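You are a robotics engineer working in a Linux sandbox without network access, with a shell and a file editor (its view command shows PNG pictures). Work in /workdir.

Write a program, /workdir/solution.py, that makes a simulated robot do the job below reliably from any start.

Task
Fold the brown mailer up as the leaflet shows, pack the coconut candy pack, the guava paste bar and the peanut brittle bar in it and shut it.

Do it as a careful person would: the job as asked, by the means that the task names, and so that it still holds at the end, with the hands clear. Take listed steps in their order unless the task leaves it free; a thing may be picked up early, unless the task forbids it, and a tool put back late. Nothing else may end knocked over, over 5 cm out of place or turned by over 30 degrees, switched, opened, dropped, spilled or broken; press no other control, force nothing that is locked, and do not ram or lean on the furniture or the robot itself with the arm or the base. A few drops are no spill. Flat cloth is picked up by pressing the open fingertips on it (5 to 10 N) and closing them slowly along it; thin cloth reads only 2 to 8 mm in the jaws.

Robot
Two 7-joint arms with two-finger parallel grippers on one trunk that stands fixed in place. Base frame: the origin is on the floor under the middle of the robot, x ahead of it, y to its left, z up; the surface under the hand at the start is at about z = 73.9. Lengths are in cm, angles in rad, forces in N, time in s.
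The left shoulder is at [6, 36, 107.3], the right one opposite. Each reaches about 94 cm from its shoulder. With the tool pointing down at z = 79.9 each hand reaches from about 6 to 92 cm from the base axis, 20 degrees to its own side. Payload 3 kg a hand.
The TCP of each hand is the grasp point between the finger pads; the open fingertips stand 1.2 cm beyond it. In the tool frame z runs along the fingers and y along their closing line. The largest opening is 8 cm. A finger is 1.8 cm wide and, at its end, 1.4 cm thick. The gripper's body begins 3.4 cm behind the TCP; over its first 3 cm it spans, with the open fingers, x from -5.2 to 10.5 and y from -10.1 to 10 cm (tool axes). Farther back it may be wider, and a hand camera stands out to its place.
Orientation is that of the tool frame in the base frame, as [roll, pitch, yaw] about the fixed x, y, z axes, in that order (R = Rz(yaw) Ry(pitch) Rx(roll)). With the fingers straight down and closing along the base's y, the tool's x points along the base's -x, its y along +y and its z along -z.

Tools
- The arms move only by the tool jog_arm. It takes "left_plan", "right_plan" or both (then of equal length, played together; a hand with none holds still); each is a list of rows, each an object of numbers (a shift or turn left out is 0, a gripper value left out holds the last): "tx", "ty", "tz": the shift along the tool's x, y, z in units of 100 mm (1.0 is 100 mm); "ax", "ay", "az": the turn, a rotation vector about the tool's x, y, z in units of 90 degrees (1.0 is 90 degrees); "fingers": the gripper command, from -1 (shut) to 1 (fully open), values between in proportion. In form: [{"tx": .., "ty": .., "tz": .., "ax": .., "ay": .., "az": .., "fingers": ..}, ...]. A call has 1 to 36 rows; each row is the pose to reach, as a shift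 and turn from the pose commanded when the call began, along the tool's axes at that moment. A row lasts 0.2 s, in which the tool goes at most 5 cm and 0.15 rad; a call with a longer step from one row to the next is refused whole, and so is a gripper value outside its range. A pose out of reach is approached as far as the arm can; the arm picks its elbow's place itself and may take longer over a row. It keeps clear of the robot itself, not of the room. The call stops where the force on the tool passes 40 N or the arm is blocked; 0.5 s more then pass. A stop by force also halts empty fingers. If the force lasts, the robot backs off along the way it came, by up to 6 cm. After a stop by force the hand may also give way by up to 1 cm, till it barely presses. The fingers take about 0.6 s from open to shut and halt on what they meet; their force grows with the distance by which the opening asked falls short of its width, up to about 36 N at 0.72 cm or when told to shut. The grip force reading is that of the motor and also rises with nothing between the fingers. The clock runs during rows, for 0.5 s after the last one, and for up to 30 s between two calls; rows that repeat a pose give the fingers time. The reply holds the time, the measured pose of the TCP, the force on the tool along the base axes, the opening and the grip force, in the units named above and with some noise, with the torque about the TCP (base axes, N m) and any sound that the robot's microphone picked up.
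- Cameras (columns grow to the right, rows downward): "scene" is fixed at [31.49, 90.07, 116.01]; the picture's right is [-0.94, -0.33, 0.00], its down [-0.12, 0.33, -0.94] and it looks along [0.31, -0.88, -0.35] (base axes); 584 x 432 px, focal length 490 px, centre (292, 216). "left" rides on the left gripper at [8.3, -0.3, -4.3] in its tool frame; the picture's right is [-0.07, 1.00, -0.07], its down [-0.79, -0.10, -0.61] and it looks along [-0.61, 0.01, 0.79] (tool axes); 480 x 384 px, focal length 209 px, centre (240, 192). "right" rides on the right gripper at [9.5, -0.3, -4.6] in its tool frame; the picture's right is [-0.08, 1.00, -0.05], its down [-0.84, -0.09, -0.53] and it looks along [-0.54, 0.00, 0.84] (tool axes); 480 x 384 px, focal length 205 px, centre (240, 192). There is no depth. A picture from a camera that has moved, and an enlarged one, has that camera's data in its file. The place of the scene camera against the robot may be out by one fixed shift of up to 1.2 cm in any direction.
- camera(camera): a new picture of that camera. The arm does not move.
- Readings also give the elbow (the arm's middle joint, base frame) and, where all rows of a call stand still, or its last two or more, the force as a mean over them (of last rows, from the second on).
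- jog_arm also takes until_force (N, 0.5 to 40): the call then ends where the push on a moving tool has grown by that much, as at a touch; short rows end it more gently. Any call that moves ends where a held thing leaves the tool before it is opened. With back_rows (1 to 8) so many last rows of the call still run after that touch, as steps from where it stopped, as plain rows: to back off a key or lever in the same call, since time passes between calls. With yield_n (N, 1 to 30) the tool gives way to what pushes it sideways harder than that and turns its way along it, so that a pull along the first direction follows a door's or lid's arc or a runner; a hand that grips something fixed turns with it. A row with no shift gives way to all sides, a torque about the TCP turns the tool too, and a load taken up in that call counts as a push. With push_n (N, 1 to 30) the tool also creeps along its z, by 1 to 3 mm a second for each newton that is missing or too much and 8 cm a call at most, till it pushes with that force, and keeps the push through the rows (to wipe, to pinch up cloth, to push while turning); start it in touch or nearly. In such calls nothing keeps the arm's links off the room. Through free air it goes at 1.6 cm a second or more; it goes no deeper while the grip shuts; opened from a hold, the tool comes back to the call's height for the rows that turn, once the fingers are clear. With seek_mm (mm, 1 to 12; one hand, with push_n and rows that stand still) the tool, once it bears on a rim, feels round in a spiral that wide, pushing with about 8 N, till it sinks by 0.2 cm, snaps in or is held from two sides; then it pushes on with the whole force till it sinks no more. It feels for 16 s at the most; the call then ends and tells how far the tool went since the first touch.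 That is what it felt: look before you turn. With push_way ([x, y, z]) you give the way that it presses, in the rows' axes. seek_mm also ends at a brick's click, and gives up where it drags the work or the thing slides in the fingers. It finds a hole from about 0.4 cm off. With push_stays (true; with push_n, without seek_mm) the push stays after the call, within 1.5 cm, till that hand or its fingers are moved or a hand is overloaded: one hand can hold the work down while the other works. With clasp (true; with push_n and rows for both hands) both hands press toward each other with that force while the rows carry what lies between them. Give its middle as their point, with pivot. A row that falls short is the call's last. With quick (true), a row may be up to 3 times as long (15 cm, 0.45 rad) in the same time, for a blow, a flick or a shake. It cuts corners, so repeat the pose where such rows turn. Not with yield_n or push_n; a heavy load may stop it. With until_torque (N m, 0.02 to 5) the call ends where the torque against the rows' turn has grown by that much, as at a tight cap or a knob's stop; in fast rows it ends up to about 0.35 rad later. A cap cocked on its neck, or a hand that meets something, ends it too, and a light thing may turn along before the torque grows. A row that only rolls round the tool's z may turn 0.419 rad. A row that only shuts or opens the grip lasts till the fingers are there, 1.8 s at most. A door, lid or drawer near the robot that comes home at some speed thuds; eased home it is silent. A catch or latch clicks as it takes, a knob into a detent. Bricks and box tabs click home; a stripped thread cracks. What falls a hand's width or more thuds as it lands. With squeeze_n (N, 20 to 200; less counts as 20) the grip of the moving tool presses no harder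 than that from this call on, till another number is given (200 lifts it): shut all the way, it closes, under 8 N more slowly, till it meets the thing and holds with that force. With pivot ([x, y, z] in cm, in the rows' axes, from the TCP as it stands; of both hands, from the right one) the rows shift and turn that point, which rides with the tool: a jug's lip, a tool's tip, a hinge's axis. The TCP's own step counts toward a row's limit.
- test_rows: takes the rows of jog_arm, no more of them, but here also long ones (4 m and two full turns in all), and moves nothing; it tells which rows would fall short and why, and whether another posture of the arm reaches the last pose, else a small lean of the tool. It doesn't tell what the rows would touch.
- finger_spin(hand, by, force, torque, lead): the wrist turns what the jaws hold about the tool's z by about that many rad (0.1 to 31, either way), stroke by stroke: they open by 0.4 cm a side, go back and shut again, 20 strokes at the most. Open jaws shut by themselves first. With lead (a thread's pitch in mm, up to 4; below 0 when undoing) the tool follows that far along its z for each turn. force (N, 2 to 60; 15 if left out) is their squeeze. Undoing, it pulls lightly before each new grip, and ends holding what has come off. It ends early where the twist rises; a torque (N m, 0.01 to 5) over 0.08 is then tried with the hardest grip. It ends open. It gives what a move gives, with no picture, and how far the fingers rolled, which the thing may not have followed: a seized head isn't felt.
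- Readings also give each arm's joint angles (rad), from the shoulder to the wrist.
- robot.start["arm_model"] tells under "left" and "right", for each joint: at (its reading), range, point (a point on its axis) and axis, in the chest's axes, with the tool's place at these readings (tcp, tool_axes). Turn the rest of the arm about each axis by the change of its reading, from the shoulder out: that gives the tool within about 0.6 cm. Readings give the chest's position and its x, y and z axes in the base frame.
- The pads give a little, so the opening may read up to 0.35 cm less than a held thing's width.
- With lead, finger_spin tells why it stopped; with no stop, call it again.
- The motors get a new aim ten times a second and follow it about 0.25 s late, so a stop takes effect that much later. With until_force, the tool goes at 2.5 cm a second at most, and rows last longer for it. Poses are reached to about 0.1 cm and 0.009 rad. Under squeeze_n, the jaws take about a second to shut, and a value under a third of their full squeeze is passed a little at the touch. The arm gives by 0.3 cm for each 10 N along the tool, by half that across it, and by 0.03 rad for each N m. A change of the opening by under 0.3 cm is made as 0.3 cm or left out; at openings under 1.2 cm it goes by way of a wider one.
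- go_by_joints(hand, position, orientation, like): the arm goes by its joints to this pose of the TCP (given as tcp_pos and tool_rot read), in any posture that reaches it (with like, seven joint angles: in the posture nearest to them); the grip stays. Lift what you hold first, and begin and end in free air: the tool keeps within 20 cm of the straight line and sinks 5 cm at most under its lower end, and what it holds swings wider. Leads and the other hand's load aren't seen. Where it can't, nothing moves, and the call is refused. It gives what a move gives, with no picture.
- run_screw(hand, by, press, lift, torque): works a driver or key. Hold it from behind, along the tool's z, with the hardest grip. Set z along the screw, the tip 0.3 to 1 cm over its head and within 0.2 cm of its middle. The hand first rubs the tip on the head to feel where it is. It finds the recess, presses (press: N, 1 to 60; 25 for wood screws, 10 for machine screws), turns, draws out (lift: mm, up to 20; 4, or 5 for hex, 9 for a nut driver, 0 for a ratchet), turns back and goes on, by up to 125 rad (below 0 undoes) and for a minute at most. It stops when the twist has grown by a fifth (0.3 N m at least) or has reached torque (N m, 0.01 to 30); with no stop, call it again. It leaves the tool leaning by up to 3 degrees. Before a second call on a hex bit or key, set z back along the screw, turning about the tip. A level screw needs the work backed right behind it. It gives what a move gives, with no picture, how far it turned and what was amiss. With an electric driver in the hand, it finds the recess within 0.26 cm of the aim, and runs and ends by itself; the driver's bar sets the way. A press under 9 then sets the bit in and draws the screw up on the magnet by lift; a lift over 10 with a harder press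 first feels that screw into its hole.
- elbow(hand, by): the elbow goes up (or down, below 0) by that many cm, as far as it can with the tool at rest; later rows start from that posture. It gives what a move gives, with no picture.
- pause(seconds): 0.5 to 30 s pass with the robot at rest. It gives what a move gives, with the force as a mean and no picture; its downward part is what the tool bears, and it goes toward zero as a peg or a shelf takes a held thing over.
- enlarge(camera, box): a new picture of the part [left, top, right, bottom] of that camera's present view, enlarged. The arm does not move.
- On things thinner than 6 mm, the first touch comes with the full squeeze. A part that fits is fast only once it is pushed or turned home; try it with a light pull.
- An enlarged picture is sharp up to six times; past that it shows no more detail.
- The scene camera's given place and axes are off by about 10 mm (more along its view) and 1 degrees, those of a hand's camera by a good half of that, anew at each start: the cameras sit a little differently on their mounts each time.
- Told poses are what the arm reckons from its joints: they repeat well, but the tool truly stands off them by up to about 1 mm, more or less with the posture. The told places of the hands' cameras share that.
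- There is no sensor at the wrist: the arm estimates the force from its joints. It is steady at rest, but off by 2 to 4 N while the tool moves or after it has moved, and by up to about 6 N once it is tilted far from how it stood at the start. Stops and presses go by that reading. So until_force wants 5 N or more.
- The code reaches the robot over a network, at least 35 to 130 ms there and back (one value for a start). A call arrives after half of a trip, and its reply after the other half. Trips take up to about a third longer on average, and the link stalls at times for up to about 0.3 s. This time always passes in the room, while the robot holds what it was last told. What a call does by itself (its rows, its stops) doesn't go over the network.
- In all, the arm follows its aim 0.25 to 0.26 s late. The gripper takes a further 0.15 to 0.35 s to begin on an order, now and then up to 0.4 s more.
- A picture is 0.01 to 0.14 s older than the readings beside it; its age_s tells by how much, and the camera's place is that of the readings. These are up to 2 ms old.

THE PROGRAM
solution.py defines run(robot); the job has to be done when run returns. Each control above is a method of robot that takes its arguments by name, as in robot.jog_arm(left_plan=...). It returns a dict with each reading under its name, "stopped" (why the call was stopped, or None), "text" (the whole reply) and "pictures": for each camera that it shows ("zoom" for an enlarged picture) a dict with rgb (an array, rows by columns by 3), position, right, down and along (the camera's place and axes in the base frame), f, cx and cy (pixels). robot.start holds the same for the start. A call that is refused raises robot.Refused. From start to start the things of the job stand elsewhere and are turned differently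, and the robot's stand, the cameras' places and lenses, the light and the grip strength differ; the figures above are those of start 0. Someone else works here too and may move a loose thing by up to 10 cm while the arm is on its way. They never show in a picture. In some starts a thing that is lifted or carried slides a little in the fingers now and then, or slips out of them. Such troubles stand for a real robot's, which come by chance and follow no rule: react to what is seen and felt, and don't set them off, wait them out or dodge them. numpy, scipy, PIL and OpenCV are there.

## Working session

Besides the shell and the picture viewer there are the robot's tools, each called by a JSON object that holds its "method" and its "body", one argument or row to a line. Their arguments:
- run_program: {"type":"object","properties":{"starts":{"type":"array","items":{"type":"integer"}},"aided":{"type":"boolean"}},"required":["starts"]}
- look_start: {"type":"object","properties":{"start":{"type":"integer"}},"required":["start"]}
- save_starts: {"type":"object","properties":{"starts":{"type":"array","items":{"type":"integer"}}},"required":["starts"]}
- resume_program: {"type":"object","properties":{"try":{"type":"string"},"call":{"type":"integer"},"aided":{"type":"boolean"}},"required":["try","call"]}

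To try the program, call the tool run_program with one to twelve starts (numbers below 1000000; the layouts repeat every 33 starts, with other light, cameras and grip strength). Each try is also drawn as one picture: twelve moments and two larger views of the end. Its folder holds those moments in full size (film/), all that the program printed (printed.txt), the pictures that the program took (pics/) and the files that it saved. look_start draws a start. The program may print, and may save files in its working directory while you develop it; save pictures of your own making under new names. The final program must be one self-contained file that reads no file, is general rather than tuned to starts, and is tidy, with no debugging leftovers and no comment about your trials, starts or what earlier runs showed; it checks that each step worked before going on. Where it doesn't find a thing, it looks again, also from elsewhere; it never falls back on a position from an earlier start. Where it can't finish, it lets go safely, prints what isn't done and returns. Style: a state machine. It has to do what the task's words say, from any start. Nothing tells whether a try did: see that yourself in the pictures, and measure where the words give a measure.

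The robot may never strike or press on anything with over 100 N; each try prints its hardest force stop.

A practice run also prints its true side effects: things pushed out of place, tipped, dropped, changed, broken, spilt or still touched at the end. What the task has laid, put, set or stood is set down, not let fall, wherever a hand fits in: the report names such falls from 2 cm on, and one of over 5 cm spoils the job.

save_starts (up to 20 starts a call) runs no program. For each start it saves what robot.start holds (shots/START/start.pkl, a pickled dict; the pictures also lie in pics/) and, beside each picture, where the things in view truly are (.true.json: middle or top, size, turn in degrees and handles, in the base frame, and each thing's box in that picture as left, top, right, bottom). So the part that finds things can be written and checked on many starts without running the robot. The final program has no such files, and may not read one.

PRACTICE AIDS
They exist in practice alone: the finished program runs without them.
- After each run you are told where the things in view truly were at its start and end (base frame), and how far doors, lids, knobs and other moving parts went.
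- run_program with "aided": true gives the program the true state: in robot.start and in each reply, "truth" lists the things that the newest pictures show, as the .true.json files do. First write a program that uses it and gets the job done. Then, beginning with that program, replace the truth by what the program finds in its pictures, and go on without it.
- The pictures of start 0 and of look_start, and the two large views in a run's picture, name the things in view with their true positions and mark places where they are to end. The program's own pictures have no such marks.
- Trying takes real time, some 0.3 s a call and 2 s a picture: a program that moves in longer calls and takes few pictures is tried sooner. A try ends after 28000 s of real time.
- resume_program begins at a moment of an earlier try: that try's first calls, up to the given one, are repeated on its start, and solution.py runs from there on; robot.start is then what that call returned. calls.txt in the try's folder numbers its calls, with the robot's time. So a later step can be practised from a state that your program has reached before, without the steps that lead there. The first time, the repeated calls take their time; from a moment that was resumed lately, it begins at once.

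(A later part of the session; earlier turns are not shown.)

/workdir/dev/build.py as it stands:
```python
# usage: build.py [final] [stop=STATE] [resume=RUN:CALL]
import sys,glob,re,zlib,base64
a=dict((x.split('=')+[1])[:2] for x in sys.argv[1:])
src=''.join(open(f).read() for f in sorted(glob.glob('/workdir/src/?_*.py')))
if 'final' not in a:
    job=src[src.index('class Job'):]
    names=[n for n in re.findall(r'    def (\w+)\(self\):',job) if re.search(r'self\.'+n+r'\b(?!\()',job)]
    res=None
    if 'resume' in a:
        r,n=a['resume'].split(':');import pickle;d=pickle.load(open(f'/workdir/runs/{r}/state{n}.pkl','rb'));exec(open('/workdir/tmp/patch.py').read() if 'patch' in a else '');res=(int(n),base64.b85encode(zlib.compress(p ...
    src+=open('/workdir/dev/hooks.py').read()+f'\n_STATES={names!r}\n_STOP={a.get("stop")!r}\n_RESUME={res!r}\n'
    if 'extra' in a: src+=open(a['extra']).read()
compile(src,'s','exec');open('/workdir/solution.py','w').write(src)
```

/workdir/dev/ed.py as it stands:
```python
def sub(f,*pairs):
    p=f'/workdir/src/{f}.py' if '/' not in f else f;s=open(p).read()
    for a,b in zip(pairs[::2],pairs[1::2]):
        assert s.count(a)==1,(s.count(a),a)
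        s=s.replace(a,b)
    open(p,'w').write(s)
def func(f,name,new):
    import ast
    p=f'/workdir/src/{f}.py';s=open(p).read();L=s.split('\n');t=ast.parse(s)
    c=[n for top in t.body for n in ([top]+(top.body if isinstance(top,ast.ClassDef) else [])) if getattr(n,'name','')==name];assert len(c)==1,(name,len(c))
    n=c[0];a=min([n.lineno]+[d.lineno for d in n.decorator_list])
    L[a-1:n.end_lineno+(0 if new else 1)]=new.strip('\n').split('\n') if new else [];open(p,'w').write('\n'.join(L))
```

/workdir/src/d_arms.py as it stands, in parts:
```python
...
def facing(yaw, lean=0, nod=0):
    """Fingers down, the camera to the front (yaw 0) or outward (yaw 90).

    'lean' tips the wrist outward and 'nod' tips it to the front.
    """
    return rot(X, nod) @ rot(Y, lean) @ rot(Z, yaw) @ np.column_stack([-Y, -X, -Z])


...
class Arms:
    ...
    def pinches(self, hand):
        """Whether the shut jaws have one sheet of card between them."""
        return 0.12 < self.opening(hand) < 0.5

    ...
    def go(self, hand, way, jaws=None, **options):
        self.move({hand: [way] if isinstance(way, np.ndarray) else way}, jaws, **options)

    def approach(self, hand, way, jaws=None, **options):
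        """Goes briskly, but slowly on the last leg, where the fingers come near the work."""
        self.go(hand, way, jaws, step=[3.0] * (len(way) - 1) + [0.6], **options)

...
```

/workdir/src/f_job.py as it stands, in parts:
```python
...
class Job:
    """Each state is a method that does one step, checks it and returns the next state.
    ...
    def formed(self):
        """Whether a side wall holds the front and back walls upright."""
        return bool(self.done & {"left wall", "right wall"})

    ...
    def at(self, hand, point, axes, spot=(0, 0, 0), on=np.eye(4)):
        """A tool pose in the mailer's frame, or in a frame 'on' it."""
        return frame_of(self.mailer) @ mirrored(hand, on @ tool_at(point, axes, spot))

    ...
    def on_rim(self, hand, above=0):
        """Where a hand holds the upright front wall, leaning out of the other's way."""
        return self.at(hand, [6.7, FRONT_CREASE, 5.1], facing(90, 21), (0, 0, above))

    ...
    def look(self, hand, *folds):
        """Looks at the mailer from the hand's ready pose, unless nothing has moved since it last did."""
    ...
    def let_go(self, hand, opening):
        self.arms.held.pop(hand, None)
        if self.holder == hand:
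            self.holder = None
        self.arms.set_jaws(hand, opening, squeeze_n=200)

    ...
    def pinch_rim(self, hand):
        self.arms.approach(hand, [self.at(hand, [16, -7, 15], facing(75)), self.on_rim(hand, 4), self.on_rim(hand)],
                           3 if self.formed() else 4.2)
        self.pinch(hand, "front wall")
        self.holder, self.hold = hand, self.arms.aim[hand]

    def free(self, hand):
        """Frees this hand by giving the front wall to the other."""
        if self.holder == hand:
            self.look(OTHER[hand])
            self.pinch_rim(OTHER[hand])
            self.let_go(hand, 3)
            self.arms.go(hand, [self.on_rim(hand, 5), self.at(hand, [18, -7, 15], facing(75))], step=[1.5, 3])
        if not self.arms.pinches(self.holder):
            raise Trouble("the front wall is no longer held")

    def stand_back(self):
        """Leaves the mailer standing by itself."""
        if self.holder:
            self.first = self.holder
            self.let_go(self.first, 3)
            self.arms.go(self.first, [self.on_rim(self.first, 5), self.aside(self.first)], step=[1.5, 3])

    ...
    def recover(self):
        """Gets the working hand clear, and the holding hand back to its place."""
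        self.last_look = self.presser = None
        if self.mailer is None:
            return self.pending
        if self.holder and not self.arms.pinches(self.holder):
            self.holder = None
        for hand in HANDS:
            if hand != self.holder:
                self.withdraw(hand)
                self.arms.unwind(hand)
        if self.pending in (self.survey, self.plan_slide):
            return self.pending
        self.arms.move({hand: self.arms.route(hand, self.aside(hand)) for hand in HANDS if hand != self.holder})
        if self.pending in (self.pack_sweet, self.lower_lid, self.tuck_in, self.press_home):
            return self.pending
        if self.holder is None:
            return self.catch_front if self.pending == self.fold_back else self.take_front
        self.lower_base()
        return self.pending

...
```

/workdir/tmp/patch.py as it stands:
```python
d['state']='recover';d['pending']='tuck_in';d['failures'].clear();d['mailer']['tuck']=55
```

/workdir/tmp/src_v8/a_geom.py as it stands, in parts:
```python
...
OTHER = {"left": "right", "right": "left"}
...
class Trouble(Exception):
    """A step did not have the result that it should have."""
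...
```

```bash
cd /workdir && cat > tmp/e8.py <<'EOF'
import sys;sys.path.insert(0,'/workdir/dev')
from ed import *
func('f_job','free','''
    def free(self, hand):
        """Frees this hand by giving the front wall to the other."""
        if self.holder == hand:
            if self.formed():
                self.stand_back()
            self.look(OTHER[hand])
            self.pinch_rim(OTHER[hand])
            if not self.formed():
                self.let_go(hand, 3)
                self.arms.go(hand, [self.on_rim(hand, 5), self.at(hand, [18, -7, 15], facing(75))], step=[1.5, 3])
        if not self.arms.pinches(self.holder):
            raise Trouble("the front wall is no longer held")
''')
sub('f_job','''        if self.holder is None:
            return self.catch_front if''','''        if self.failures["fold_ears"] > 1:
            self.stand_back()
        if self.holder is None:
            return self.catch_front if''',
'''"""Gets the working hand clear, and the holding hand back to its place."""''','''"""Gets the working hand clear, and the holding hand back to its place or to a fresh hold."""''')
EOF
python3 tmp/e8.py; cat > tmp/x5.py <<'EOF'
_pr=Job.pinch_rim
def _pr2(self,hand):
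    if self.work['x']<=42 and sys._getframe(3).f_code.co_name=='fold_ears' and self.failures['fold_ears']<2:
        self.arms.approach(hand, [self.at(hand, [16, -7, 15], facing(75)), self.on_rim(hand, 4), self.on_rim(hand,1)],4.2)
        raise Trouble('INJECTED')
    return _pr(self,hand)
Job.pinch_rim=_pr2
EOF
python3 dev/build.py extra=tmp/x5.py
```

```text
(no output)
```

{"method": "run_program", "body": {
  "starts": [122,128,101,104,105,107,110,113,114,116],
  "aided": true
}}

```text
start 122: the program ran to its end; ended at 878 s after 417 calls; force stops 0; side effects: none; picture: runs/125_start122/film.png
truly, at the start (base frame, cm): brown mailer middle [36.3, -12.8, 73.3], turned -91.0 degrees; coconut candy pack middle [77.0, -32.7, 74.0]; brown mailer inside top [36.7, -12.8, 73.5], turned -91.0 degrees; guava paste bar middle [44.4, 29.1, 74.0], turned -73.0 degrees; peanut brittle bar middle [50.1, -53.5, 73.9], turned -176.0 degrees; brown mailer left lid wing middle [55.1, -1.7, 73.3], turned to 0.0 degrees (shut 90.0, open 0.0); brown mailer right inner wall middle [35.7, -34.5, 73.3], turned to 0.0 degrees (shut 90.0, open 0.0); brown mailer tuck flap middle [63.8, -13.4, 73.3], turned to -0.0 degrees (shut 90.0, open 0.0); brown mailer right wall top middle [35.8, -30.5, 73.3], turned to 0.0 degrees (shut 90.0, open 0.0); leaflet middle [77.4, 28.0, 86.4], turned -94.0 degrees; brown mailer lid middle [54.9, -13.2, 73.3], turned to -0.0 degrees (shut 90.0, open 0.0); brown mailer left back ear middle [45.8, -1.0, 73.3], turned to 0.0 degrees (shut 90.0, open 0.0); brown mailer right back ear middle [45.2, -25.0, 73.3], turned to 0.0 degrees (shut 90.0, open 0.0); brown mailer right outer wall middle [35.9, -26.4, 73.3], turned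 to -0.0 degrees (shut 90.0, open 0.0); brown mailer right lid wing middle [54.6, -24.7, 73.3], turned to 0.0 degrees (shut 90.0, open 0.0); brown mailer back wall middle [45.7, -13.0, 73.3], turned to -0.0 degrees (shut 90.0, open 0.0)
truly, at the end (base frame, cm): brown mailer right wall top middle [39.9, -11.6, 80.8], turned to 89.8 degrees (shut 90.0, open 0.0); brown mailer left wall top middle [40.2, 7.5, 80.8], turned to 89.6 degrees (shut 90.0, open 0.0); brown mailer left lid wing middle [40.3, 6.4, 77.9], turned to 95.5 degrees (shut 90.0, open 0.0); brown mailer right inner wall middle [39.9, -11.2, 77.1], turned to 89.6 degrees (shut 90.0, open 0.0); brown mailer left outer wall middle [40.2, 7.8, 77.1], turned to 89.6 degrees (shut 90.0, open 0.0); brown mailer left inner wall middle [40.2, 7.1, 77.1], turned to 89.8 degrees (shut 90.0, open 0.0); brown mailer lid middle [40.1, -2.1, 80.7], turned to 90.1 degrees (shut 90.0, open 0.0); brown mailer tuck flap middle [34.6, -2.0, 77.2], turned to 89.6 degrees (shut 90.0, open 0.0); brown mailer front wall middle [34.3, -2.0, 77.0], turned to 89.3 degrees (shut 90.0, open 0.0); brown mailer back wall middle [45.6, -2.2, 77.1], turned to 91.0 degrees (shut 90.0, open 0.0)
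truly, parts that move: brown mailer left lid wing turns from 90 (shut) to 0 (open) degrees: 0 at the start, 0 to 163 on the way, 95.5 at the end; brown mailer right inner wall turns from 90 (shut) to 0 (open) degrees: 0 at the start, 0 to 100 on the way, 89.6 at the end; brown mailer tuck flap turns from 90 (shut) to 0 (open) degrees: -0 at the start, -0.3 to 114.3 on the way, 89.6 at the end; brown mailer right wall top turns from 90 (shut) to 0 (open) degrees: 0 at the start, -0.2 to 94.5 on the way, 89.8 at the end; brown mailer lid turns from 90 (shut) to 0 (open) degrees: -0 at the start, -86.3 to 90.1 on the way, 90.1 at the end; brown mailer left back ear turns from 90 (shut) to 0 (open) degrees: 0 at the start, -70.7 to 156.5 on the way, 89.5 at the end; brown mailer right back ear turns from 90 (shut) to 0 (open) degrees: 0 at the start, -70.7 to 155 on the way, 89.5 at the end; brown mailer right outer wall turns from 90 (shut) to 0 (open) degrees: -0 at the start, -0.1 to 90.3 on the way, 89.6 at the end
fold_ears: INJECTED
fold_ears: INJECTED
The mailer is packed and shut.

start 128: the program ran to its end; ended at 881 s after 416 calls; force stops 1, the hardest at 40 N; side effects: none; picture: runs/125_start128/film.png
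truly, at the start (base frame, cm): brown mailer middle [54.1, -3.7, 75.0], turned 22.0 degrees; coconut candy pack middle [51.2, -33.4, 75.7]; brown mailer inside top [54.0, -3.4, 75.1], turned 22.0 degrees; guava paste bar middle [50.8, -43.3, 75.7], turned 84.0 degrees; peanut brittle bar middle [39.0, 43.9, 75.6], turned 153.0 degrees; brown mailer left front ear middle [46.6, -16.9, 75.0], turned to -0.0 degrees (shut 90.0, open 0.0); brown mailer lid middle [47.0, 13.5, 75.0], turned to -0.0 degrees (shut 90.0, open 0.0); brown mailer tuck flap middle [43.6, 21.7, 75.0], turned to -0.0 degrees (shut 90.0, open 0.0); brown mailer right lid wing middle [57.7, 17.8, 75.0], turned to 0.0 degrees (shut 90.0, open 0.0); brown mailer back wall middle [50.5, 5.0, 75.0], turned to -0.0 degrees (shut 90.0, open 0.0); brown mailer front wall middle [57.7, -12.4, 75.0], turned to 0.0 degrees (shut 90.0, open 0.0); brown mailer right back ear middle [61.7, 9.4, 75.0], turned to 0.0 degrees (shut 90.0, open 0.0); brown mailer left outer wall middle [41.6, -8.9, 75.0], turned to -0.0 degrees (shut 90.0, open 0.0); brown mailer left wall top middle [37.8, -10.5, 75.0], turned to 0.0 degrees (shut 90.0, open 0.0); brown mailer left inner wall middle [34.1, -12.0, 75.0], turned to 0.0 degrees (shut 90.0, open 0.0); brown mailer left lid wing middle [36.4, 9.1, 75.0], turned to 0.0 degrees (shut 90.0, open 0.0)
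truly, at the end (base frame, cm): brown mailer right wall top middle [46.0, -11.3, 82.5], turned to 88.3 degrees (shut 90.0, open 0.0); brown mailer left wall top middle [46.0, 7.7, 82.5], turned to 88.3 degrees (shut 90.0, open 0.0); brown mailer left lid wing middle [46.2, 6.6, 79.6], turned to 96.1 degrees (shut 90.0, open 0.0); brown mailer right inner wall middle [46.0, -10.9, 78.8], turned to 91.1 degrees (shut 90.0, open 0.0); brown mailer left outer wall middle [46.0, 8.1, 78.8], turned to 89.6 degrees (shut 90.0, open 0.0); brown mailer left inner wall middle [46.0, 7.3, 78.8], turned to 91.2 degrees (shut 90.0, open 0.0); brown mailer lid middle [46.0, -1.8, 82.3], turned to 90.5 degrees (shut 90.0, open 0.0); brown mailer tuck flap middle [40.6, -1.8, 78.8], turned to 89.1 degrees (shut 90.0, open 0.0); brown mailer front wall middle [40.3, -1.8, 78.7], turned to 89.3 degrees (shut 90.0, open 0.0); brown mailer back wall middle [51.6, -1.8, 78.7], turned to 91.0 degrees (shut 90.0, open 0.0)
truly, parts that move: brown mailer left front ear turns from 90 (shut) to 0 (open) degrees: -0 at the start, -0 to 150.8 on the way, 89.5 at the end; brown mailer lid turns from 90 (shut) to 0 (open) degrees: -0 at the start, -84.9 to 90.5 on the way, 90.5 at the end; brown mailer tuck flap turns from 90 (shut) to 0 (open) degrees: -0 at the start, -0 to 114.3 on the way, 89.1 at the end; brown mailer right lid wing turns from 90 (shut) to 0 (open) degrees: 0 at the start, 0 to 162.6 on the way, 93.1 at the end; brown mailer back wall turns from 90 (shut) to 0 (open) degrees: -0 at the start, -0 to 160.4 on the way, 91 at the end; brown mailer front wall turns from 90 (shut) to 0 (open) degrees: 0 at the start, -43.2 to 90.5 on the way, 89.3 at the end; brown mailer right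 back ear turns from 90 (shut) to 0 (open) degrees: 0 at the start, -71.5 to 154.5 on the way, 89.5 at the end; brown mailer left outer wall turns from 90 (shut) to 0 (open) degrees: -0 at the start, -1.9 to 90.4 on the way, 89.6 at the end
The mailer is packed and shut.

start 101: the program ran to its end; ended at 866 s after 422 calls; force stops 1, the hardest at 68 N; side effects: none; picture: runs/125_start101/film.png
truly, at the start (base frame, cm): brown mailer middle [53.7, 5.8, 74.1], turned -59.0 degrees; coconut candy pack middle [78.4, -11.3, 74.8]; brown mailer inside top [54.1, 6.0, 74.2], turned -59.0 degrees; guava paste bar middle [39.3, 49.9, 74.8], turned 11.0 degrees; peanut brittle bar middle [62.1, -26.4, 74.8], turned -173.0 degrees; brown mailer left back ear middle [55.4, 20.9, 74.1], turned to 0.0 degrees (shut 90.0, open 0.0); brown mailer left wall top middle [44.6, 21.0, 74.1], turned to 0.0 degrees (shut 90.0, open 0.0); brown mailer left inner wall middle [42.5, 24.4, 74.1], turned to 0.0 degrees (shut 90.0, open 0.0); brown mailer left outer wall middle [46.7, 17.5, 74.1], turned to -0.0 degrees (shut 90.0, open 0.0); brown mailer left lid wing middle [63.7, 25.3, 74.1], turned to 0.0 degrees (shut 90.0, open 0.0); brown mailer right inner wall middle [65.0, -12.7, 74.1], turned to 0.0 degrees (shut 90.0, open 0.0); brown mailer left front ear middle [39.6, 11.3, 74.1], turned to -0.0 degrees (shut 90.0, open 0.0); brown mailer right wall top middle [62.9, -9.3, 74.1], turned to 0.0 degrees (shut 90.0, open 0.0); brown mailer back wall middle [61.8, 10.7, 74.1], turned to -0.0 degrees (shut 90.0, open 0.0); brown mailer right outer wall middle [60.8, -5.8, 74.1], turned to -0.0 degrees (shut 90.0, open 0.0); brown mailer lid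 middle [69.7, 15.5, 74.1], turned to -0.0 degrees (shut 90.0, open 0.0)
truly, at the end (base frame, cm): brown mailer right wall top middle [44.5, -15.7, 81.5], turned to 92.3 degrees (shut 90.0, open 0.0); brown mailer left wall top middle [44.5, 3.3, 81.6], turned to 89.7 degrees (shut 90.0, open 0.0); brown mailer right outer wall middle [44.5, -16.1, 77.8], turned to 89.6 degrees (shut 90.0, open 0.0); brown mailer left lid wing middle [44.7, 2.2, 78.6], turned to 96.0 degrees (shut 90.0, open 0.0); brown mailer right inner wall middle [44.5, -15.3, 77.8], turned to 87.2 degrees (shut 90.0, open 0.0); brown mailer left outer wall middle [44.5, 3.6, 77.8], turned to 89.6 degrees (shut 90.0, open 0.0); brown mailer left inner wall middle [44.5, 2.9, 77.9], turned to 89.8 degrees (shut 90.0, open 0.0); brown mailer lid middle [44.5, -6.2, 81.4], turned to 90.8 degrees (shut 90.0, open 0.0); brown mailer front wall middle [38.8, -6.2, 77.8], turned to 89.3 degrees (shut 90.0, open 0.0); brown mailer back wall middle [50.1, -6.2, 77.8], turned to 91.0 degrees (shut 90.0, open 0.0)
truly, parts that move: brown mailer left back ear turns from 90 (shut) to 0 (open) degrees: 0 at the start, -72.5 to 154.1 on the way, 89.5 at the end; brown mailer left wall top turns from 90 (shut) to 0 (open) degrees: 0 at the start, -0.2 to 93.1 on the way, 89.7 at the end; brown mailer left inner wall turns from 90 (shut) to 0 (open) degrees: 0 at the start, 0 to 100.2 on the way, 89.8 at the end; brown mailer left outer wall turns from 90 (shut) to 0 (open) degrees: -0 at the start, -0.4 to 90.3 on the way, 89.6 at the end; brown mailer left lid wing turns from 90 (shut) to 0 (open) degrees: 0 at the start, 0 to 164 on the way, 96 at the end; brown mailer right inner wall turns from 90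 (shut) to 0 (open) degrees: 0 at the start, 0 to 99.6 on the way, 87.2 at the end; brown mailer left front ear turns from 90 (shut) to 0 (open) degrees: -0 at the start, -0 to 150.5 on the way, 89.5 at the end; brown mailer right wall top turns from 90 (shut) to 0 (open) degrees: 0 at the start, 0 to 99.5 on the way, 92.3 at the end
pack_sweet: stopped in row 1 (right hand): the held thing left the tool; the commanded pose is now the measured one
The mailer is packed and shut.

start 104: the program ran to its end; ended at 1044 s after 487 calls; force stops 1, the hardest at 40 N; side effects: none; picture: runs/125_start104/film.png
truly, at the start (base frame, cm): brown mailer middle [40.9, -10.7, 75.1], turned -113.0 degrees; coconut candy pack middle [55.7, -37.6, 75.7]; brown mailer inside top [41.3, -10.8, 75.2], turned -113.0 degrees; guava paste bar middle [51.2, -50.9, 75.7], turned -14.0 degrees; peanut brittle bar middle [48.5, 28.0, 75.7], turned 22.0 degrees; brown mailer left outer wall middle [46.3, 1.8, 75.1], turned to -0.0 degrees (shut 90.0, open 0.0); brown mailer left back ear middle [54.2, -3.2, 75.1], turned to 0.0 degrees (shut 90.0, open 0.0); brown mailer left wall top middle [47.9, 5.6, 75.1], turned to 0.0 degrees (shut 90.0, open 0.0); brown mailer left inner wall middle [49.4, 9.3, 75.1], turned to 0.0 degrees (shut 90.0, open 0.0); brown mailer left front ear middle [37.1, 4.0, 75.1], turned to -0.0 degrees (shut 90.0, open 0.0); brown mailer back wall middle [49.6, -14.4, 75.1], turned to -0.0 degrees (shut 90.0, open 0.0); brown mailer left lid wing middle [62.5, -7.4, 75.1], turned to 0.0 degrees (shut 90.0, open 0.0); brown mailer front wall middle [32.3, -7.0, 75.1], turned to -0.0 degrees (shut 90.0, open 0.0); brown mailer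 lid middle [58.1, -18.0, 75.1], turned to -0.0 degrees (shut 90.0, open 0.0); brown mailer right lid wing middle [53.5, -28.5, 75.1], turned to 0.0 degrees (shut 90.0, open 0.0); brown mailer right back ear middle [44.7, -25.4, 75.1], turned to 0.0 degrees (shut 90.0, open 0.0)
truly, at the end (base frame, cm): brown mailer right wall top middle [40.2, -19.4, 82.6], turned to 89.3 degrees (shut 90.0, open 0.0); brown mailer left wall top middle [37.8, -0.5, 82.6], turned to 89.5 degrees (shut 90.0, open 0.0); brown mailer right outer wall middle [40.3, -19.7, 78.8], turned to 89.6 degrees (shut 90.0, open 0.0); brown mailer left lid wing middle [38.1, -1.5, 79.6], turned to 95.1 degrees (shut 90.0, open 0.0); brown mailer right inner wall middle [40.2, -19.0, 78.9], turned to 90.1 degrees (shut 90.0, open 0.0); brown mailer left outer wall middle [37.8, -0.2, 78.8], turned to 89.6 degrees (shut 90.0, open 0.0); brown mailer left inner wall middle [37.9, -0.9, 78.9], turned to 89.9 degrees (shut 90.0, open 0.0); brown mailer lid middle [39.0, -10.0, 82.4], turned to 90.8 degrees (shut 90.0, open 0.0); brown mailer tuck flap middle [33.7, -10.6, 78.8], turned to 88.9 degrees (shut 90.0, open 0.0); brown mailer front wall middle [33.4, -10.7, 78.8], turned to 89.3 degrees (shut 90.0, open 0.0); brown mailer back wall middle [44.6, -9.2, 78.8], turned to 91.0 degrees (shut 90.0, open 0.0)
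truly, parts that move: brown mailer left outer wall turns from 90 (shut) to 0 (open) degrees: -0 at the start, -1.8 to 90.3 on the way, 89.6 at the end; brown mailer left back ear turns from 90 (shut) to 0 (open) degrees: 0 at the start, -69 to 154.3 on the way, 89.5 at the end; brown mailer left wall top turns from 90 (shut) to 0 (open) degrees: 0 at the start, 0 to 99.6 on the way, 89.5 at the end; brown mailer left inner wall turns from 90 (shut) to 0 (open) degrees: 0 at the start, 0 to 99.3 on the way, 89.9 at the end; brown mailer left front ear turns from 90 (shut) to 0 (open) degrees: -0 at the start, -0 to 149.1 on the way, 89.5 at the end; brown mailer back wall turns from 90 (shut) to 0 (open) degrees: -0 at the start, -0 to 159.6 on the way, 91 at the end; brown mailer left lid wing turns from 90 (shut) to 0 (open) degrees: 0 at the start, 0 to 162.3 on the way, 95.1 at the end; brown mailer front wall turns from 90 (shut) to 0 (open) degrees: -0 at the start, -42.5 to 90.4 on the way, 89.3 at the end
fold_ears: INJECTED
fold_ears: INJECTED
fold_wing: the right wing stands at 54 degrees
fold_wing: the right wing stands at 54 degrees
fold_wing: the right wing stands at 54 degrees
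The mailer is packed and shut.

start 105: the program ran to its end; ended at 294 s after 182 calls; force stops 0; side effects: none; picture: runs/125_start105/film.png
truly, at the start (base frame, cm): brown mailer middle [41.4, -2.8, 74.3], turned -110.0 degrees; coconut candy pack middle [46.5, 42.3, 75.0]; brown mailer inside top [41.8, -3.0, 74.5], turned -110.0 degrees; guava paste bar middle [44.9, -30.5, 75.0], turned -99.0 degrees; peanut brittle bar middle [66.4, -28.1, 75.0], turned 175.0 degrees; brown mailer right lid wing middle [54.8, -20.0, 74.3], turned to 0.0 degrees (shut 90.0, open 0.0); brown mailer right back ear middle [45.9, -17.3, 74.3], turned to 0.0 degrees (shut 90.0, open 0.0); brown mailer lid middle [58.9, -9.3, 74.3], turned to -0.0 degrees (shut 90.0, open 0.0); brown mailer back wall middle [50.2, -6.1, 74.3], turned to -0.0 degrees (shut 90.0, open 0.0); brown mailer tuck flap middle [67.2, -12.4, 74.3], turned to -0.0 degrees (shut 90.0, open 0.0); brown mailer right outer wall middle [36.7, -15.6, 74.3], turned to -0.0 degrees (shut 90.0, open 0.0); brown mailer right wall top middle [35.3, -19.4, 74.3], turned to 0.0 degrees (shut 90.0, open 0.0); brown mailer right inner wall middle [33.9, -23.2, 74.3], turned to 0.0 degrees (shut 90.0, open 0.0); brown mailer left inner wall middle [48.9, 17.5, 74.3], turned to 0.0 degrees (shut 90.0, open 0.0); leaflet middle [80.6, 20.7, 87.4], turned -89.0 degrees; brown mailer left wall top middle [47.5, 13.8, 74.3], turned to 0.0 degrees (shut 90.0, open 0.0)
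truly, at the end (base frame, cm): brown mailer middle [35.3, -3.6, 74.3], turned -91.0 degrees; coconut candy pack middle [46.5, 42.3, 75.0]; brown mailer inside top [35.7, -3.6, 74.5], turned -91.0 degrees; guava paste bar middle [45.0, -46.0, 75.0], turned -121.0 degrees; peanut brittle bar middle [70.1, -31.0, 75.0], turned 172.0 degrees; brown mailer left front ear middle [26.2, 8.6, 74.3], turned to 0.1 degrees (shut 90.0, open 0.0); brown mailer back wall middle [44.7, -3.8, 74.3], turned to 0.0 degrees (shut 90.0, open 0.0); brown mailer right back ear middle [44.3, -15.8, 74.3], turned to 0.1 degrees (shut 90.0, open 0.0); brown mailer front wall middle [25.9, -3.5, 74.3], turned to 0.0 degrees (shut 90.0, open 0.0); brown mailer right outer wall middle [35.0, -17.2, 74.3], turned to -0.0 degrees (shut 90.0, open 0.0); brown mailer right wall top middle [35.0, -21.3, 74.3], turned to 0.0 degrees (shut 90.0, open 0.0); brown mailer left outer wall middle [35.5, 10.0, 74.3], turned to -0.0 degrees (shut 90.0, open 0.0); brown mailer right front ear middle [25.8, -15.5, 74.3], turned to 0.0 degrees (shut 90.0, open 0.0); brown mailer lid middle [53.9, -3.9, 74.3], turned to 0.0 degrees (shut 90.0, open 0.0); brown mailer right lid wing middle [53.7, -15.4, 74.3], turned to 0.0 degrees (shut 90.0, open 0.0); brown mailer left wall top middle [35.5, 14.1, 74.3], turned to 0.0 degrees (shut 90.0, open 0.0)
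truly, parts that move: brown mailer right lid wing turns from 90 (shut) to 0 (open) degrees: 0 at the start, 0 to 0 on the way, 0 at the end; brown mailer right back ear turns from 90 (shut) to 0 (open) degrees: 0 at the start, 0 to 0.2 on the way, 0.1 at the end; brown mailer lid turns from 90 (shut) to 0 (open) degrees: -0 at the start, -0 to -0 on the way, 0 at the end; brown mailer back wall turns from 90 (shut) to 0 (open) degrees: -0 at the start, -0 to -0 on the way, 0 at the end; brown mailer tuck flap turns from 90 (shut) to 0 (open) degrees: -0 at the start, -0 to -0 on the way, -0 at the end; brown mailer right outer wall turns from 90 (shut) to 0 (open) degrees: -0 at the start, -0 to -0 on the way, -0 at the end; brown mailer right wall top turns from 90 (shut) to 0 (open) degrees: 0 at the start, 0 to 0 on the way, 0 at the end; brown mailer right inner wall turns from 90 (shut) to 0 (open) degrees: 0 at the start, 0 to 0 on the way, -0 at the end
lift_front: left hand out of reach, approached as far as the arm can: row 1 (row 1: the arm would meet the robot's body; short by 0.4 cm and 0.0 rad)
lift_front: left hand out of reach, approached as far as the arm can: row 1 (row 1: the arm would meet the robot's body; short by 0.4 cm and 0.0 rad)
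lift_front: left hand out of reach, approached as far as the arm can: row 1 (row 1: the arm would meet the robot's body; short by 0.6 cm and 0.0 rad)
lift_front: left hand out of reach, approached as far as the arm can: row 1 (row 1: the arm would meet the robot's body; short by 0.5 cm and 0.0 rad)
Not done: back wall, left ears, right ears, left wall, right wall, coconut candy pack, guava paste bar, peanut brittle bar, left wing, right wing, lid.

start 107: the program ran to its end; ended at 924 s after 459 calls; force stops 0; side effects: none; picture: runs/125_start107/film.png
truly, at the start (base frame, cm): brown mailer middle [47.9, -10.7, 74.4], turned -99.0 degrees; coconut candy pack middle [54.1, -42.0, 75.1]; brown mailer inside top [48.3, -10.8, 74.5], turned -99.0 degrees; guava paste bar middle [35.3, -52.3, 75.1], turned 55.0 degrees; peanut brittle bar middle [39.0, 17.7, 75.1], turned 71.0 degrees; brown mailer left lid wing middle [68.1, -2.4, 74.4], turned to 0.0 degrees (shut 90.0, open 0.0); brown mailer left back ear middle [58.9, -0.4, 74.4], turned to 0.0 degrees (shut 90.0, open 0.0); brown mailer left wall top middle [50.7, 6.7, 74.4], turned to 0.0 degrees (shut 90.0, open 0.0); brown mailer left outer wall middle [50.1, 2.7, 74.4], turned to -0.0 degrees (shut 90.0, open 0.0); brown mailer left inner wall middle [51.4, 10.7, 74.4], turned to 0.0 degrees (shut 90.0, open 0.0); brown mailer right inner wall middle [44.4, -32.2, 74.4], turned to 0.0 degrees (shut 90.0, open 0.0); brown mailer lid middle [66.3, -13.7, 74.4], turned to -0.0 degrees (shut 90.0, open 0.0); brown mailer back wall middle [57.2, -12.2, 74.4], turned to -0.0 degrees (shut 90.0, open 0.0); leaflet middle [78.1, 26.1, 87.5], turned -86.0 degrees; brown mailer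 right wall top middle [45.0, -28.2, 74.4], turned to 0.0 degrees (shut 90.0, open 0.0); brown mailer tuck flap middle [75.0, -15.2, 74.4], turned to -0.0 degrees (shut 90.0, open 0.0)
truly, at the end (base frame, cm): brown mailer left wall top middle [44.1, 7.2, 81.9], turned to 89.7 degrees (shut 90.0, open 0.0); brown mailer left lid wing middle [44.2, 6.1, 78.9], turned to 95.8 degrees (shut 90.0, open 0.0); brown mailer left outer wall middle [44.1, 7.6, 78.2], turned to 89.6 degrees (shut 90.0, open 0.0); brown mailer left inner wall middle [44.1, 6.9, 78.2], turned to 89.8 degrees (shut 90.0, open 0.0); brown mailer lid middle [43.9, -2.3, 81.7], turned to 90.7 degrees (shut 90.0, open 0.0); brown mailer tuck flap middle [38.5, -2.2, 78.2], turned to 89.0 degrees (shut 90.0, open 0.0); brown mailer front wall middle [38.2, -2.1, 78.1], turned to 89.3 degrees (shut 90.0, open 0.0); brown mailer back wall middle [49.4, -2.4, 78.2], turned to 91.0 degrees (shut 90.0, open 0.0); brown mailer right wall top middle [43.6, -11.8, 81.9], turned to 88.8 degrees (shut 90.0, open 0.0); brown mailer right lid wing middle [43.8, -10.7, 78.9], turned to 95.5 degrees (shut 90.0, open 0.0); brown mailer right inner wall middle [43.7, -11.4, 78.2], turned to 90.7 degrees (shut 90.0, open 0.0); brown mailer right outer wall middle [43.6, -12.1, 78.2], turned to 89.6 degrees (shut 90.0, open 0.0); leaflet middle [78.1, 26.1, 87.5], turned -86.0 degrees
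truly, parts that move: brown mailer left lid wing turns from 90 (shut) to 0 (open) degrees: 0 at the start, 0 to 163.8 on the way, 95.8 at the end; brown mailer left back ear turns from 90 (shut) to 0 (open) degrees: 0 at the start, -71.4 to 155.9 on the way, 89.5 at the end; brown mailer left wall top turns from 90 (shut) to 0 (open) degrees: 0 at the start, 0 to 99.5 on the way, 89.7 at the end; brown mailer left outer wall turns from 90 (shut) to 0 (open) degrees: -0 at the start, -1.6 to 90.3 on the way, 89.6 at the end; brown mailer left inner wall turns from 90 (shut) to 0 (open) degrees: 0 at the start, 0 to 99.4 on the way, 89.8 at the end; brown mailer right inner wall turns from 90 (shut) to 0 (open) degrees: 0 at the start, 0 to 100.4 on the way, 90.7 at the end; brown mailer lid turns from 90 (shut) to 0 (open) degrees: -0 at the start, -85.2 to 90.7 on the way, 90.7 at the end; brown mailer back wall turns from 90 (shut) to 0 (open) degrees: -0 at the start, -0 to 160.3 on the way, 91 at the end
park_sweet: stopped in row 4 (left hand): the held thing left the tool; the commanded pose is now the measured one
park_sweet: stopped in row 7 (left hand): the held thing left the tool; the commanded pose is now the measured one
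The mailer is packed and shut.

start 110: the program ran to its end; ended at 295 s after 182 calls; force stops 0; side effects: none; picture: runs/125_start110/film.png
truly, at the start (base frame, cm): brown mailer middle [43.4, 2.5, 74.2], turned -116.0 degrees; coconut candy pack middle [63.5, -41.3, 74.9]; brown mailer inside top [43.8, 2.4, 74.4], turned -116.0 degrees; guava paste bar middle [41.8, 30.6, 74.9], turned -33.0 degrees; peanut brittle bar middle [59.2, -31.0, 74.9], turned 159.0 degrees; brown mailer left back ear middle [57.0, 9.3, 74.2], turned to 0.0 degrees (shut 90.0, open 0.0); brown mailer left lid wing middle [65.1, 4.7, 74.2], turned to 0.0 degrees (shut 90.0, open 0.0); brown mailer left wall top middle [51.2, 18.4, 74.2], turned to 0.0 degrees (shut 90.0, open 0.0); brown mailer left inner wall middle [53.0, 22.0, 74.2], turned to 0.0 degrees (shut 90.0, open 0.0); brown mailer left outer wall middle [49.4, 14.7, 74.2], turned to -0.0 degrees (shut 90.0, open 0.0); brown mailer back wall middle [51.9, -1.6, 74.2], turned to -0.0 degrees (shut 90.0, open 0.0); brown mailer lid middle [60.1, -5.7, 74.2], turned to -0.0 degrees (shut 90.0, open 0.0); brown mailer tuck flap middle [68.1, -9.6, 74.2], turned to -0.0 degrees (shut 90.0, open 0.0); leaflet middle [73.6, 40.0, 87.3], turned -95.0 degrees; brown mailer left front ear middle [40.4, 17.4, 74.2], turned to -0.0 degrees (shut 90.0, open 0.0); brown mailer right lid wing middle [55.0, -16.0, 74.2], turned to 0.0 degrees (shut 90.0, open 0.0)
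truly, at the end (base frame, cm): brown mailer middle [35.6, -4.8, 74.2], turned -87.0 degrees; coconut candy pack middle [63.5, -41.3, 74.9]; brown mailer inside top [36.0, -4.8, 74.4], turned -87.0 degrees; guava paste bar middle [48.0, 39.6, 74.9], turned -20.0 degrees; peanut brittle bar middle [65.6, -27.5, 74.9], turned 162.0 degrees; brown mailer left front ear middle [25.7, 6.7, 74.2], turned to 0.0 degrees (shut 90.0, open 0.0); brown mailer back wall middle [45.0, -4.3, 74.2], turned to -0.0 degrees (shut 90.0, open 0.0); brown mailer front wall middle [26.2, -5.3, 74.2], turned to 0.0 degrees (shut 90.0, open 0.0); brown mailer right back ear middle [45.5, -16.3, 74.2], turned to 0.0 degrees (shut 90.0, open 0.0); brown mailer right outer wall middle [36.3, -18.4, 74.2], turned to 0.0 degrees (shut 90.0, open 0.0); brown mailer right wall top middle [36.5, -22.4, 74.2], turned to 0.0 degrees (shut 90.0, open 0.0); brown mailer left outer wall middle [34.9, 8.8, 74.2], turned to 0.0 degrees (shut 90.0, open 0.0); brown mailer right front ear middle [27.0, -17.3, 74.2], turned to 0.0 degrees (shut 90.0, open 0.0); brown mailer lid middle [54.2, -3.8, 74.2], turned to 0.0 degrees (shut 90.0, open 0.0); brown mailer right lid wing middle [54.8, -15.3, 74.2], turned to 0.0 degrees (shut 90.0, open 0.0); brown mailer left wall top middle [34.7, 12.9, 74.2], turned to 0.0 degrees (shut 90.0, open 0.0)
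truly, parts that move: brown mailer left back ear turns from 90 (shut) to 0 (open) degrees: 0 at the start, 0 to 0.1 on the way, 0.1 at the end; brown mailer left lid wing turns from 90 (shut) to 0 (open) degrees: 0 at the start, 0 to 0.1 on the way, 0.1 at the end; brown mailer left wall top turns from 90 (shut) to 0 (open) degrees: 0 at the start, 0 to 0 on the way, 0 at the end; brown mailer left inner wall turns from 90 (shut) to 0 (open) degrees: 0 at the start, 0 to 0 on the way, -0 at the end; brown mailer left outer wall turns from 90 (shut) to 0 (open) degrees: -0 at the start, -0 to -0 on the way, 0 at the end; brown mailer back wall turns from 90 (shut) to 0 (open) degrees: -0 at the start, -0 to -0 on the way, -0 at the end; brown mailer lid turns from 90 (shut) to 0 (open) degrees: -0 at the start, -0 to -0 on the way, 0 at the end; brown mailer tuck flap turns from 90 (shut) to 0 (open) degrees: -0 at the start, -0 to -0 on the way, -0 at the end
lift_front: left hand out of reach, approached as far as the arm can: row 1 (row 1: the arm would meet the robot's body; short by 0.6 cm and 0.0 rad)
lift_front: left hand out of reach, approached as far as the arm can: row 1 (row 1: the arm would meet the robot's body; short by 0.4 cm and 0.0 rad)
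lift_front: left hand out of reach, approached as far as the arm can: row 1 (row 1: the arm would meet the robot's body; short by 0.4 cm and 0.0 rad)
lift_front: left hand out of reach, approached as far as the arm can: row 1 (row 1: the arm would meet the robot's body; short by 0.6 cm and 0.0 rad)
Not done: back wall, left ears, right ears, left wall, right wall, coconut candy pack, guava paste bar, peanut brittle bar, left wing, right wing, lid.

start 113: the program ran to its end; ended at 270 s after 156 calls; force stops 0; side effects: none; picture: runs/125_start113/film.png
truly, at the start (base frame, cm): brown mailer middle [57.0, -20.9, 73.4], turned -26.0 degrees; coconut candy pack middle [46.6, -54.4, 74.1]; brown mailer inside top [57.2, -20.5, 73.5], turned -26.0 degrees; guava paste bar middle [30.6, 34.8, 74.1], turned -108.0 degrees; peanut brittle bar middle [58.1, -44.5, 74.1], turned -99.0 degrees; brown mailer left back ear middle [50.2, -7.4, 73.4], turned to 0.0 degrees (shut 90.0, open 0.0); brown mailer left lid wing middle [54.7, 0.8, 73.4], turned to 0.0 degrees (shut 90.0, open 0.0); brown mailer left outer wall middle [44.8, -15.0, 73.4], turned to -0.0 degrees (shut 90.0, open 0.0); brown mailer left wall top middle [41.1, -13.3, 73.4], turned to 0.0 degrees (shut 90.0, open 0.0); brown mailer left inner wall middle [37.5, -11.5, 73.4], turned to 0.0 degrees (shut 90.0, open 0.0); brown mailer back wall middle [61.1, -12.4, 73.4], turned to -0.0 degrees (shut 90.0, open 0.0); brown mailer lid middle [65.1, -4.1, 73.4], turned to -0.0 degrees (shut 90.0, open 0.0); brown mailer front wall middle [53.0, -29.4, 73.4], turned to 0.0 degrees (shut 90.0, open 0.0); brown mailer left front ear middle [42.2, -24.1, 73.4], turned to -0.0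 degrees (shut 90.0, open 0.0); brown mailer tuck flap middle [68.9, 3.9, 73.4], turned to -0.0 degrees (shut 90.0, open 0.0); brown mailer right front ear middle [63.9, -34.5, 73.4], turned to -0.0 degrees (shut 90.0, open 0.0)
truly, at the end (base frame, cm): brown mailer middle [37.0, -3.0, 73.4], turned -86.0 degrees; coconut candy pack middle [46.6, -54.4, 74.1]; brown mailer inside top [37.4, -3.0, 73.5], turned -86.0 degrees; guava paste bar middle [39.4, 42.5, 74.1], turned -95.0 degrees; peanut brittle bar middle [58.1, -44.5, 74.1], turned -99.0 degrees; brown mailer left front ear middle [26.9, 8.3, 73.4], turned to 0.0 degrees (shut 90.0, open 0.0); brown mailer back wall middle [46.4, -2.3, 73.4], turned to -0.0 degrees (shut 90.0, open 0.0); brown mailer front wall middle [27.7, -3.7, 73.4], turned to 0.0 degrees (shut 90.0, open 0.0); brown mailer right back ear middle [47.2, -14.3, 73.4], turned to 0.0 degrees (shut 90.0, open 0.0); brown mailer right outer wall middle [38.1, -16.6, 73.4], turned to 0.0 degrees (shut 90.0, open 0.0); brown mailer right wall top middle [38.4, -20.6, 73.4], turned to 0.0 degrees (shut 90.0, open 0.0); brown mailer left outer wall middle [36.0, 10.6, 73.4], turned to 0.0 degrees (shut 90.0, open 0.0); brown mailer right front ear middle [28.7, -15.7, 73.4], turned to 0.2 degrees (shut 90.0, open 0.0); brown mailer lid middle [55.6, -1.6, 73.4], turned to 0.0 degrees (shut 90.0, open 0.0); brown mailer right lid wing middle [56.4, -13.0, 73.4], turned to 0.0 degrees (shut 90.0, open 0.0); brown mailer left wall top middle [35.7, 14.6, 73.4], turned to 0.0 degrees (shut 90.0, open 0.0)
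truly, parts that move: brown mailer left back ear turns from 90 (shut) to 0 (open) degrees: 0 at the start, 0 to 0.1 on the way, 0.1 at the end; brown mailer left lid wing turns from 90 (shut) to 0 (open) degrees: 0 at the start, 0 to 0 on the way, 0 at the end; brown mailer left outer wall turns from 90 (shut) to 0 (open) degrees: -0 at the start, -0 to -0 on the way, 0 at the end; brown mailer left wall top turns from 90 (shut) to 0 (open) degrees: 0 at the start, 0 to 0 on the way, 0 at the end; brown mailer left inner wall turns from 90 (shut) to 0 (open) degrees: 0 at the start, 0 to 0 on the way, 0 at the end; brown mailer back wall turns from 90 (shut) to 0 (open) degrees: -0 at the start, -0 to -0 on the way, -0 at the end; brown mailer lid turns from 90 (shut) to 0 (open) degrees: -0 at the start, -0 to -0 on the way, 0 at the end; brown mailer front wall turns from 90 (shut) to 0 (open) degrees: 0 at the start, 0 to 0 on the way, 0 at the end
lift_front: the mailer does not lie at the table's edge
lift_front: left hand out of reach, approached as far as the arm can: row 1 (row 1: the arm would meet the robot's body; short by 0.7 cm and 0.0 rad)
lift_front: left hand out of reach, approached as far as the arm can: row 1 (row 1: the arm would meet the robot's body; short by 0.7 cm and 0.0 rad)
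lift_front: left hand out of reach, approached as far as the arm can: row 1 (row 1: the arm would meet the robot's body; short by 0.7 cm and 0.0 rad)
Not done: back wall, left ears, right ears, left wall, right wall, coconut candy pack, guava paste bar, peanut brittle bar, left wing, right wing, lid.

start 114: the program ran to its end; ended at 1038 s after 482 calls; force stops 2, the hardest at 40 N; side effects: none; picture: runs/125_start114/film.png
truly, at the start (base frame, cm): brown mailer middle [56.4, -8.3, 74.6], turned -47.0 degrees; coconut candy pack middle [47.4, -39.1, 75.3]; brown mailer inside top [56.7, -8.0, 74.8], turned -47.0 degrees; guava paste bar middle [62.7, -34.1, 75.3], turned 103.0 degrees; peanut brittle bar middle [34.4, 19.6, 75.3], turned 93.0 degrees; brown mailer left lid wing middle [62.0, 12.8, 74.6], turned to 0.0 degrees (shut 90.0, open 0.0); brown mailer left back ear middle [54.9, 6.8, 74.6], turned to 0.0 degrees (shut 90.0, open 0.0); brown mailer lid middle [70.0, 4.5, 74.6], turned to -0.0 degrees (shut 90.0, open 0.0); brown mailer back wall middle [63.3, -1.8, 74.6], turned to -0.0 degrees (shut 90.0, open 0.0); brown mailer right front ear middle [57.9, -23.4, 74.6], turned to -0.0 degrees (shut 90.0, open 0.0); brown mailer left outer wall middle [47.1, 1.6, 74.6], turned to -0.0 degrees (shut 90.0, open 0.0); brown mailer left wall top middle [44.3, 4.6, 74.6], turned to 0.0 degrees (shut 90.0, open 0.0); brown mailer tuck flap middle [76.4, 10.6, 74.6], turned to -0.0 degrees (shut 90.0, open 0.0); brown mailer left inner wall middle [41.5, 7.5, 74.6], turned to 0.0 degrees (shut 90.0, open 0.0); leaflet middle [70.5, 38.9, 87.8], turned -81.0 degrees; brown mailer front wall middle [49.6, -14.7, 74.6],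 turned to -0.0 degrees (shut 90.0, open 0.0)
truly, at the end (base frame, cm): brown mailer right wall top middle [42.6, -11.3, 82.2], turned to 87.9 degrees (shut 90.0, open 0.0); brown mailer left wall top middle [40.2, 7.5, 82.2], turned to 89.3 degrees (shut 90.0, open 0.0); brown mailer right outer wall middle [42.7, -11.7, 78.4], turned to 89.6 degrees (shut 90.0, open 0.0); brown mailer left lid wing middle [40.5, 6.4, 79.2], turned to 97.0 degrees (shut 90.0, open 0.0); brown mailer right inner wall middle [42.6, -11.0, 78.5], turned to 91.5 degrees (shut 90.0, open 0.0); brown mailer left outer wall middle [40.1, 7.9, 78.4], turned to 89.6 degrees (shut 90.0, open 0.0); brown mailer left inner wall middle [40.2, 7.2, 78.5], turned to 90.1 degrees (shut 90.0, open 0.0); brown mailer lid middle [41.4, -1.9, 82.0], turned to 91.0 degrees (shut 90.0, open 0.0); brown mailer front wall middle [35.7, -2.6, 78.4], turned to 89.3 degrees (shut 90.0, open 0.0); brown mailer back wall middle [46.9, -1.2, 78.4], turned to 91.0 degrees (shut 90.0, open 0.0)
truly, parts that move: brown mailer left lid wing turns from 90 (shut) to 0 (open) degrees: 0 at the start, 0 to 165.4 on the way, 97 at the end; brown mailer left back ear turns from 90 (shut) to 0 (open) degrees: 0 at the start, -54.1 to 159 on the way, 89.5 at the end; brown mailer lid turns from 90 (shut) to 0 (open) degrees: -0 at the start, -85.8 to 91 on the way, 91 at the end; brown mailer back wall turns from 90 (shut) to 0 (open) degrees: -0 at the start, -0 to 155.3 on the way, 91 at the end; brown mailer right front ear turns from 90 (shut) to 0 (open) degrees: -0 at the start, -0 to 148.7 on the way, 89.5 at the end; brown mailer left outer wall turns from 90 (shut) to 0 (open) degrees: -0 at the start,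 -1.7 to 90.3 on the way, 89.6 at the end; brown mailer left wall top turns from 90 (shut) to 0 (open) degrees: 0 at the start, 0 to 99.6 on the way, 89.3 at the end; brown mailer tuck flap turns from 90 (shut) to 0 (open) degrees: -0 at the start, -0 to 114.3 on the way, 88.6 at the end
fold_ears: INJECTED
fold_ears: INJECTED
fold_wall: the right wall stands at 51 degrees
The mailer is packed and shut.

start 116: the program ran to its end; ended at 838 s after 395 calls; force stops 0; side effects: none; picture: runs/125_start116/film.png
truly, at the start (base frame, cm): brown mailer middle [48.7, 5.5, 74.4], turned -120.0 degrees; coconut candy pack middle [52.6, 39.7, 75.1]; brown mailer inside top [49.1, 5.3, 74.5], turned -120.0 degrees; guava paste bar middle [43.0, -27.0, 75.1], turned 180.0 degrees; peanut brittle bar middle [65.1, -22.8, 75.0], turned -80.0 degrees; brown mailer left front ear middle [46.8, 20.5, 74.4], turned to -0.0 degrees (shut 90.0, open 0.0); brown mailer left wall top middle [57.6, 20.8, 74.4], turned to 0.0 degrees (shut 90.0, open 0.0); brown mailer left outer wall middle [55.6, 17.2, 74.4], turned to -0.0 degrees (shut 90.0, open 0.0); brown mailer left inner wall middle [59.6, 24.2, 74.4], turned to 0.0 degrees (shut 90.0, open 0.0); brown mailer front wall middle [40.6, 10.2, 74.4], turned to -0.0 degrees (shut 90.0, open 0.0); brown mailer left back ear middle [62.8, 11.2, 74.4], turned to 0.0 degrees (shut 90.0, open 0.0); brown mailer right lid wing middle [59.0, -13.8, 74.4], turned to 0.0 degrees (shut 90.0, open 0.0); brown mailer right back ear middle [50.7, -9.6, 74.4], turned to 0.0 degrees (shut 90.0, open 0.0); brown mailer back wall middle [56.9, 0.7, 74.4], turned to -0.0 degrees (shut 90.0, open 0.0); brown mailer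 right inner wall middle [37.8, -13.3, 74.4], turned to 0.0 degrees (shut 90.0, open 0.0); brown mailer right wall top middle [39.9, -9.8, 74.4], turned to 0.0 degrees (shut 90.0, open 0.0)
truly, at the end (base frame, cm): brown mailer right wall top middle [45.9, -11.4, 81.9], turned to 88.3 degrees (shut 90.0, open 0.0); brown mailer left wall top middle [46.2, 7.7, 81.9], turned to 88.2 degrees (shut 90.0, open 0.0); brown mailer right inner wall middle [45.9, -11.0, 78.2], turned to 91.2 degrees (shut 90.0, open 0.0); brown mailer left lid wing middle [46.4, 6.7, 78.9], turned to 93.3 degrees (shut 90.0, open 0.0); brown mailer left outer wall middle [46.2, 8.0, 78.2], turned to 89.6 degrees (shut 90.0, open 0.0); brown mailer left inner wall middle [46.2, 7.3, 78.2], turned to 91.3 degrees (shut 90.0, open 0.0); brown mailer lid middle [46.0, -1.9, 81.7], turned to 91.4 degrees (shut 90.0, open 0.0); brown mailer front wall middle [40.3, -1.8, 78.1], turned to 89.3 degrees (shut 90.0, open 0.0); brown mailer back wall middle [51.6, -2.0, 78.2], turned to 91.0 degrees (shut 90.0, open 0.0)
truly, parts that move: brown mailer left front ear turns from 90 (shut) to 0 (open) degrees: -0 at the start, -0 to 147.9 on the way, 89.5 at the end; brown mailer left wall top turns from 90 (shut) to 0 (open) degrees: 0 at the start, 0 to 99.5 on the way, 88.2 at the end; brown mailer left outer wall turns from 90 (shut) to 0 (open) degrees: -0 at the start, -1.5 to 90.4 on the way, 89.6 at the end; brown mailer left inner wall turns from 90 (shut) to 0 (open) degrees: 0 at the start, 0 to 105.9 on the way, 91.3 at the end; brown mailer front wall turns from 90 (shut) to 0 (open) degrees: -0 at the start, -44.1 to 90.4 on the way, 89.3 at the end; brown mailer left back ear turns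 from 90 (shut) to 0 (open) degrees: 0 at the start, -71 to 154.2 on the way, 89.5 at the end; brown mailer right lid wing turns from 90 (shut) to 0 (open) degrees: 0 at the start, 0 to 166 on the way, 97.4 at the end; brown mailer right back ear turns from 90 (shut) to 0 (open) degrees: 0 at the start, -71 to 153.3 on the way, 89.5 at the end
The mailer is packed and shut.
```

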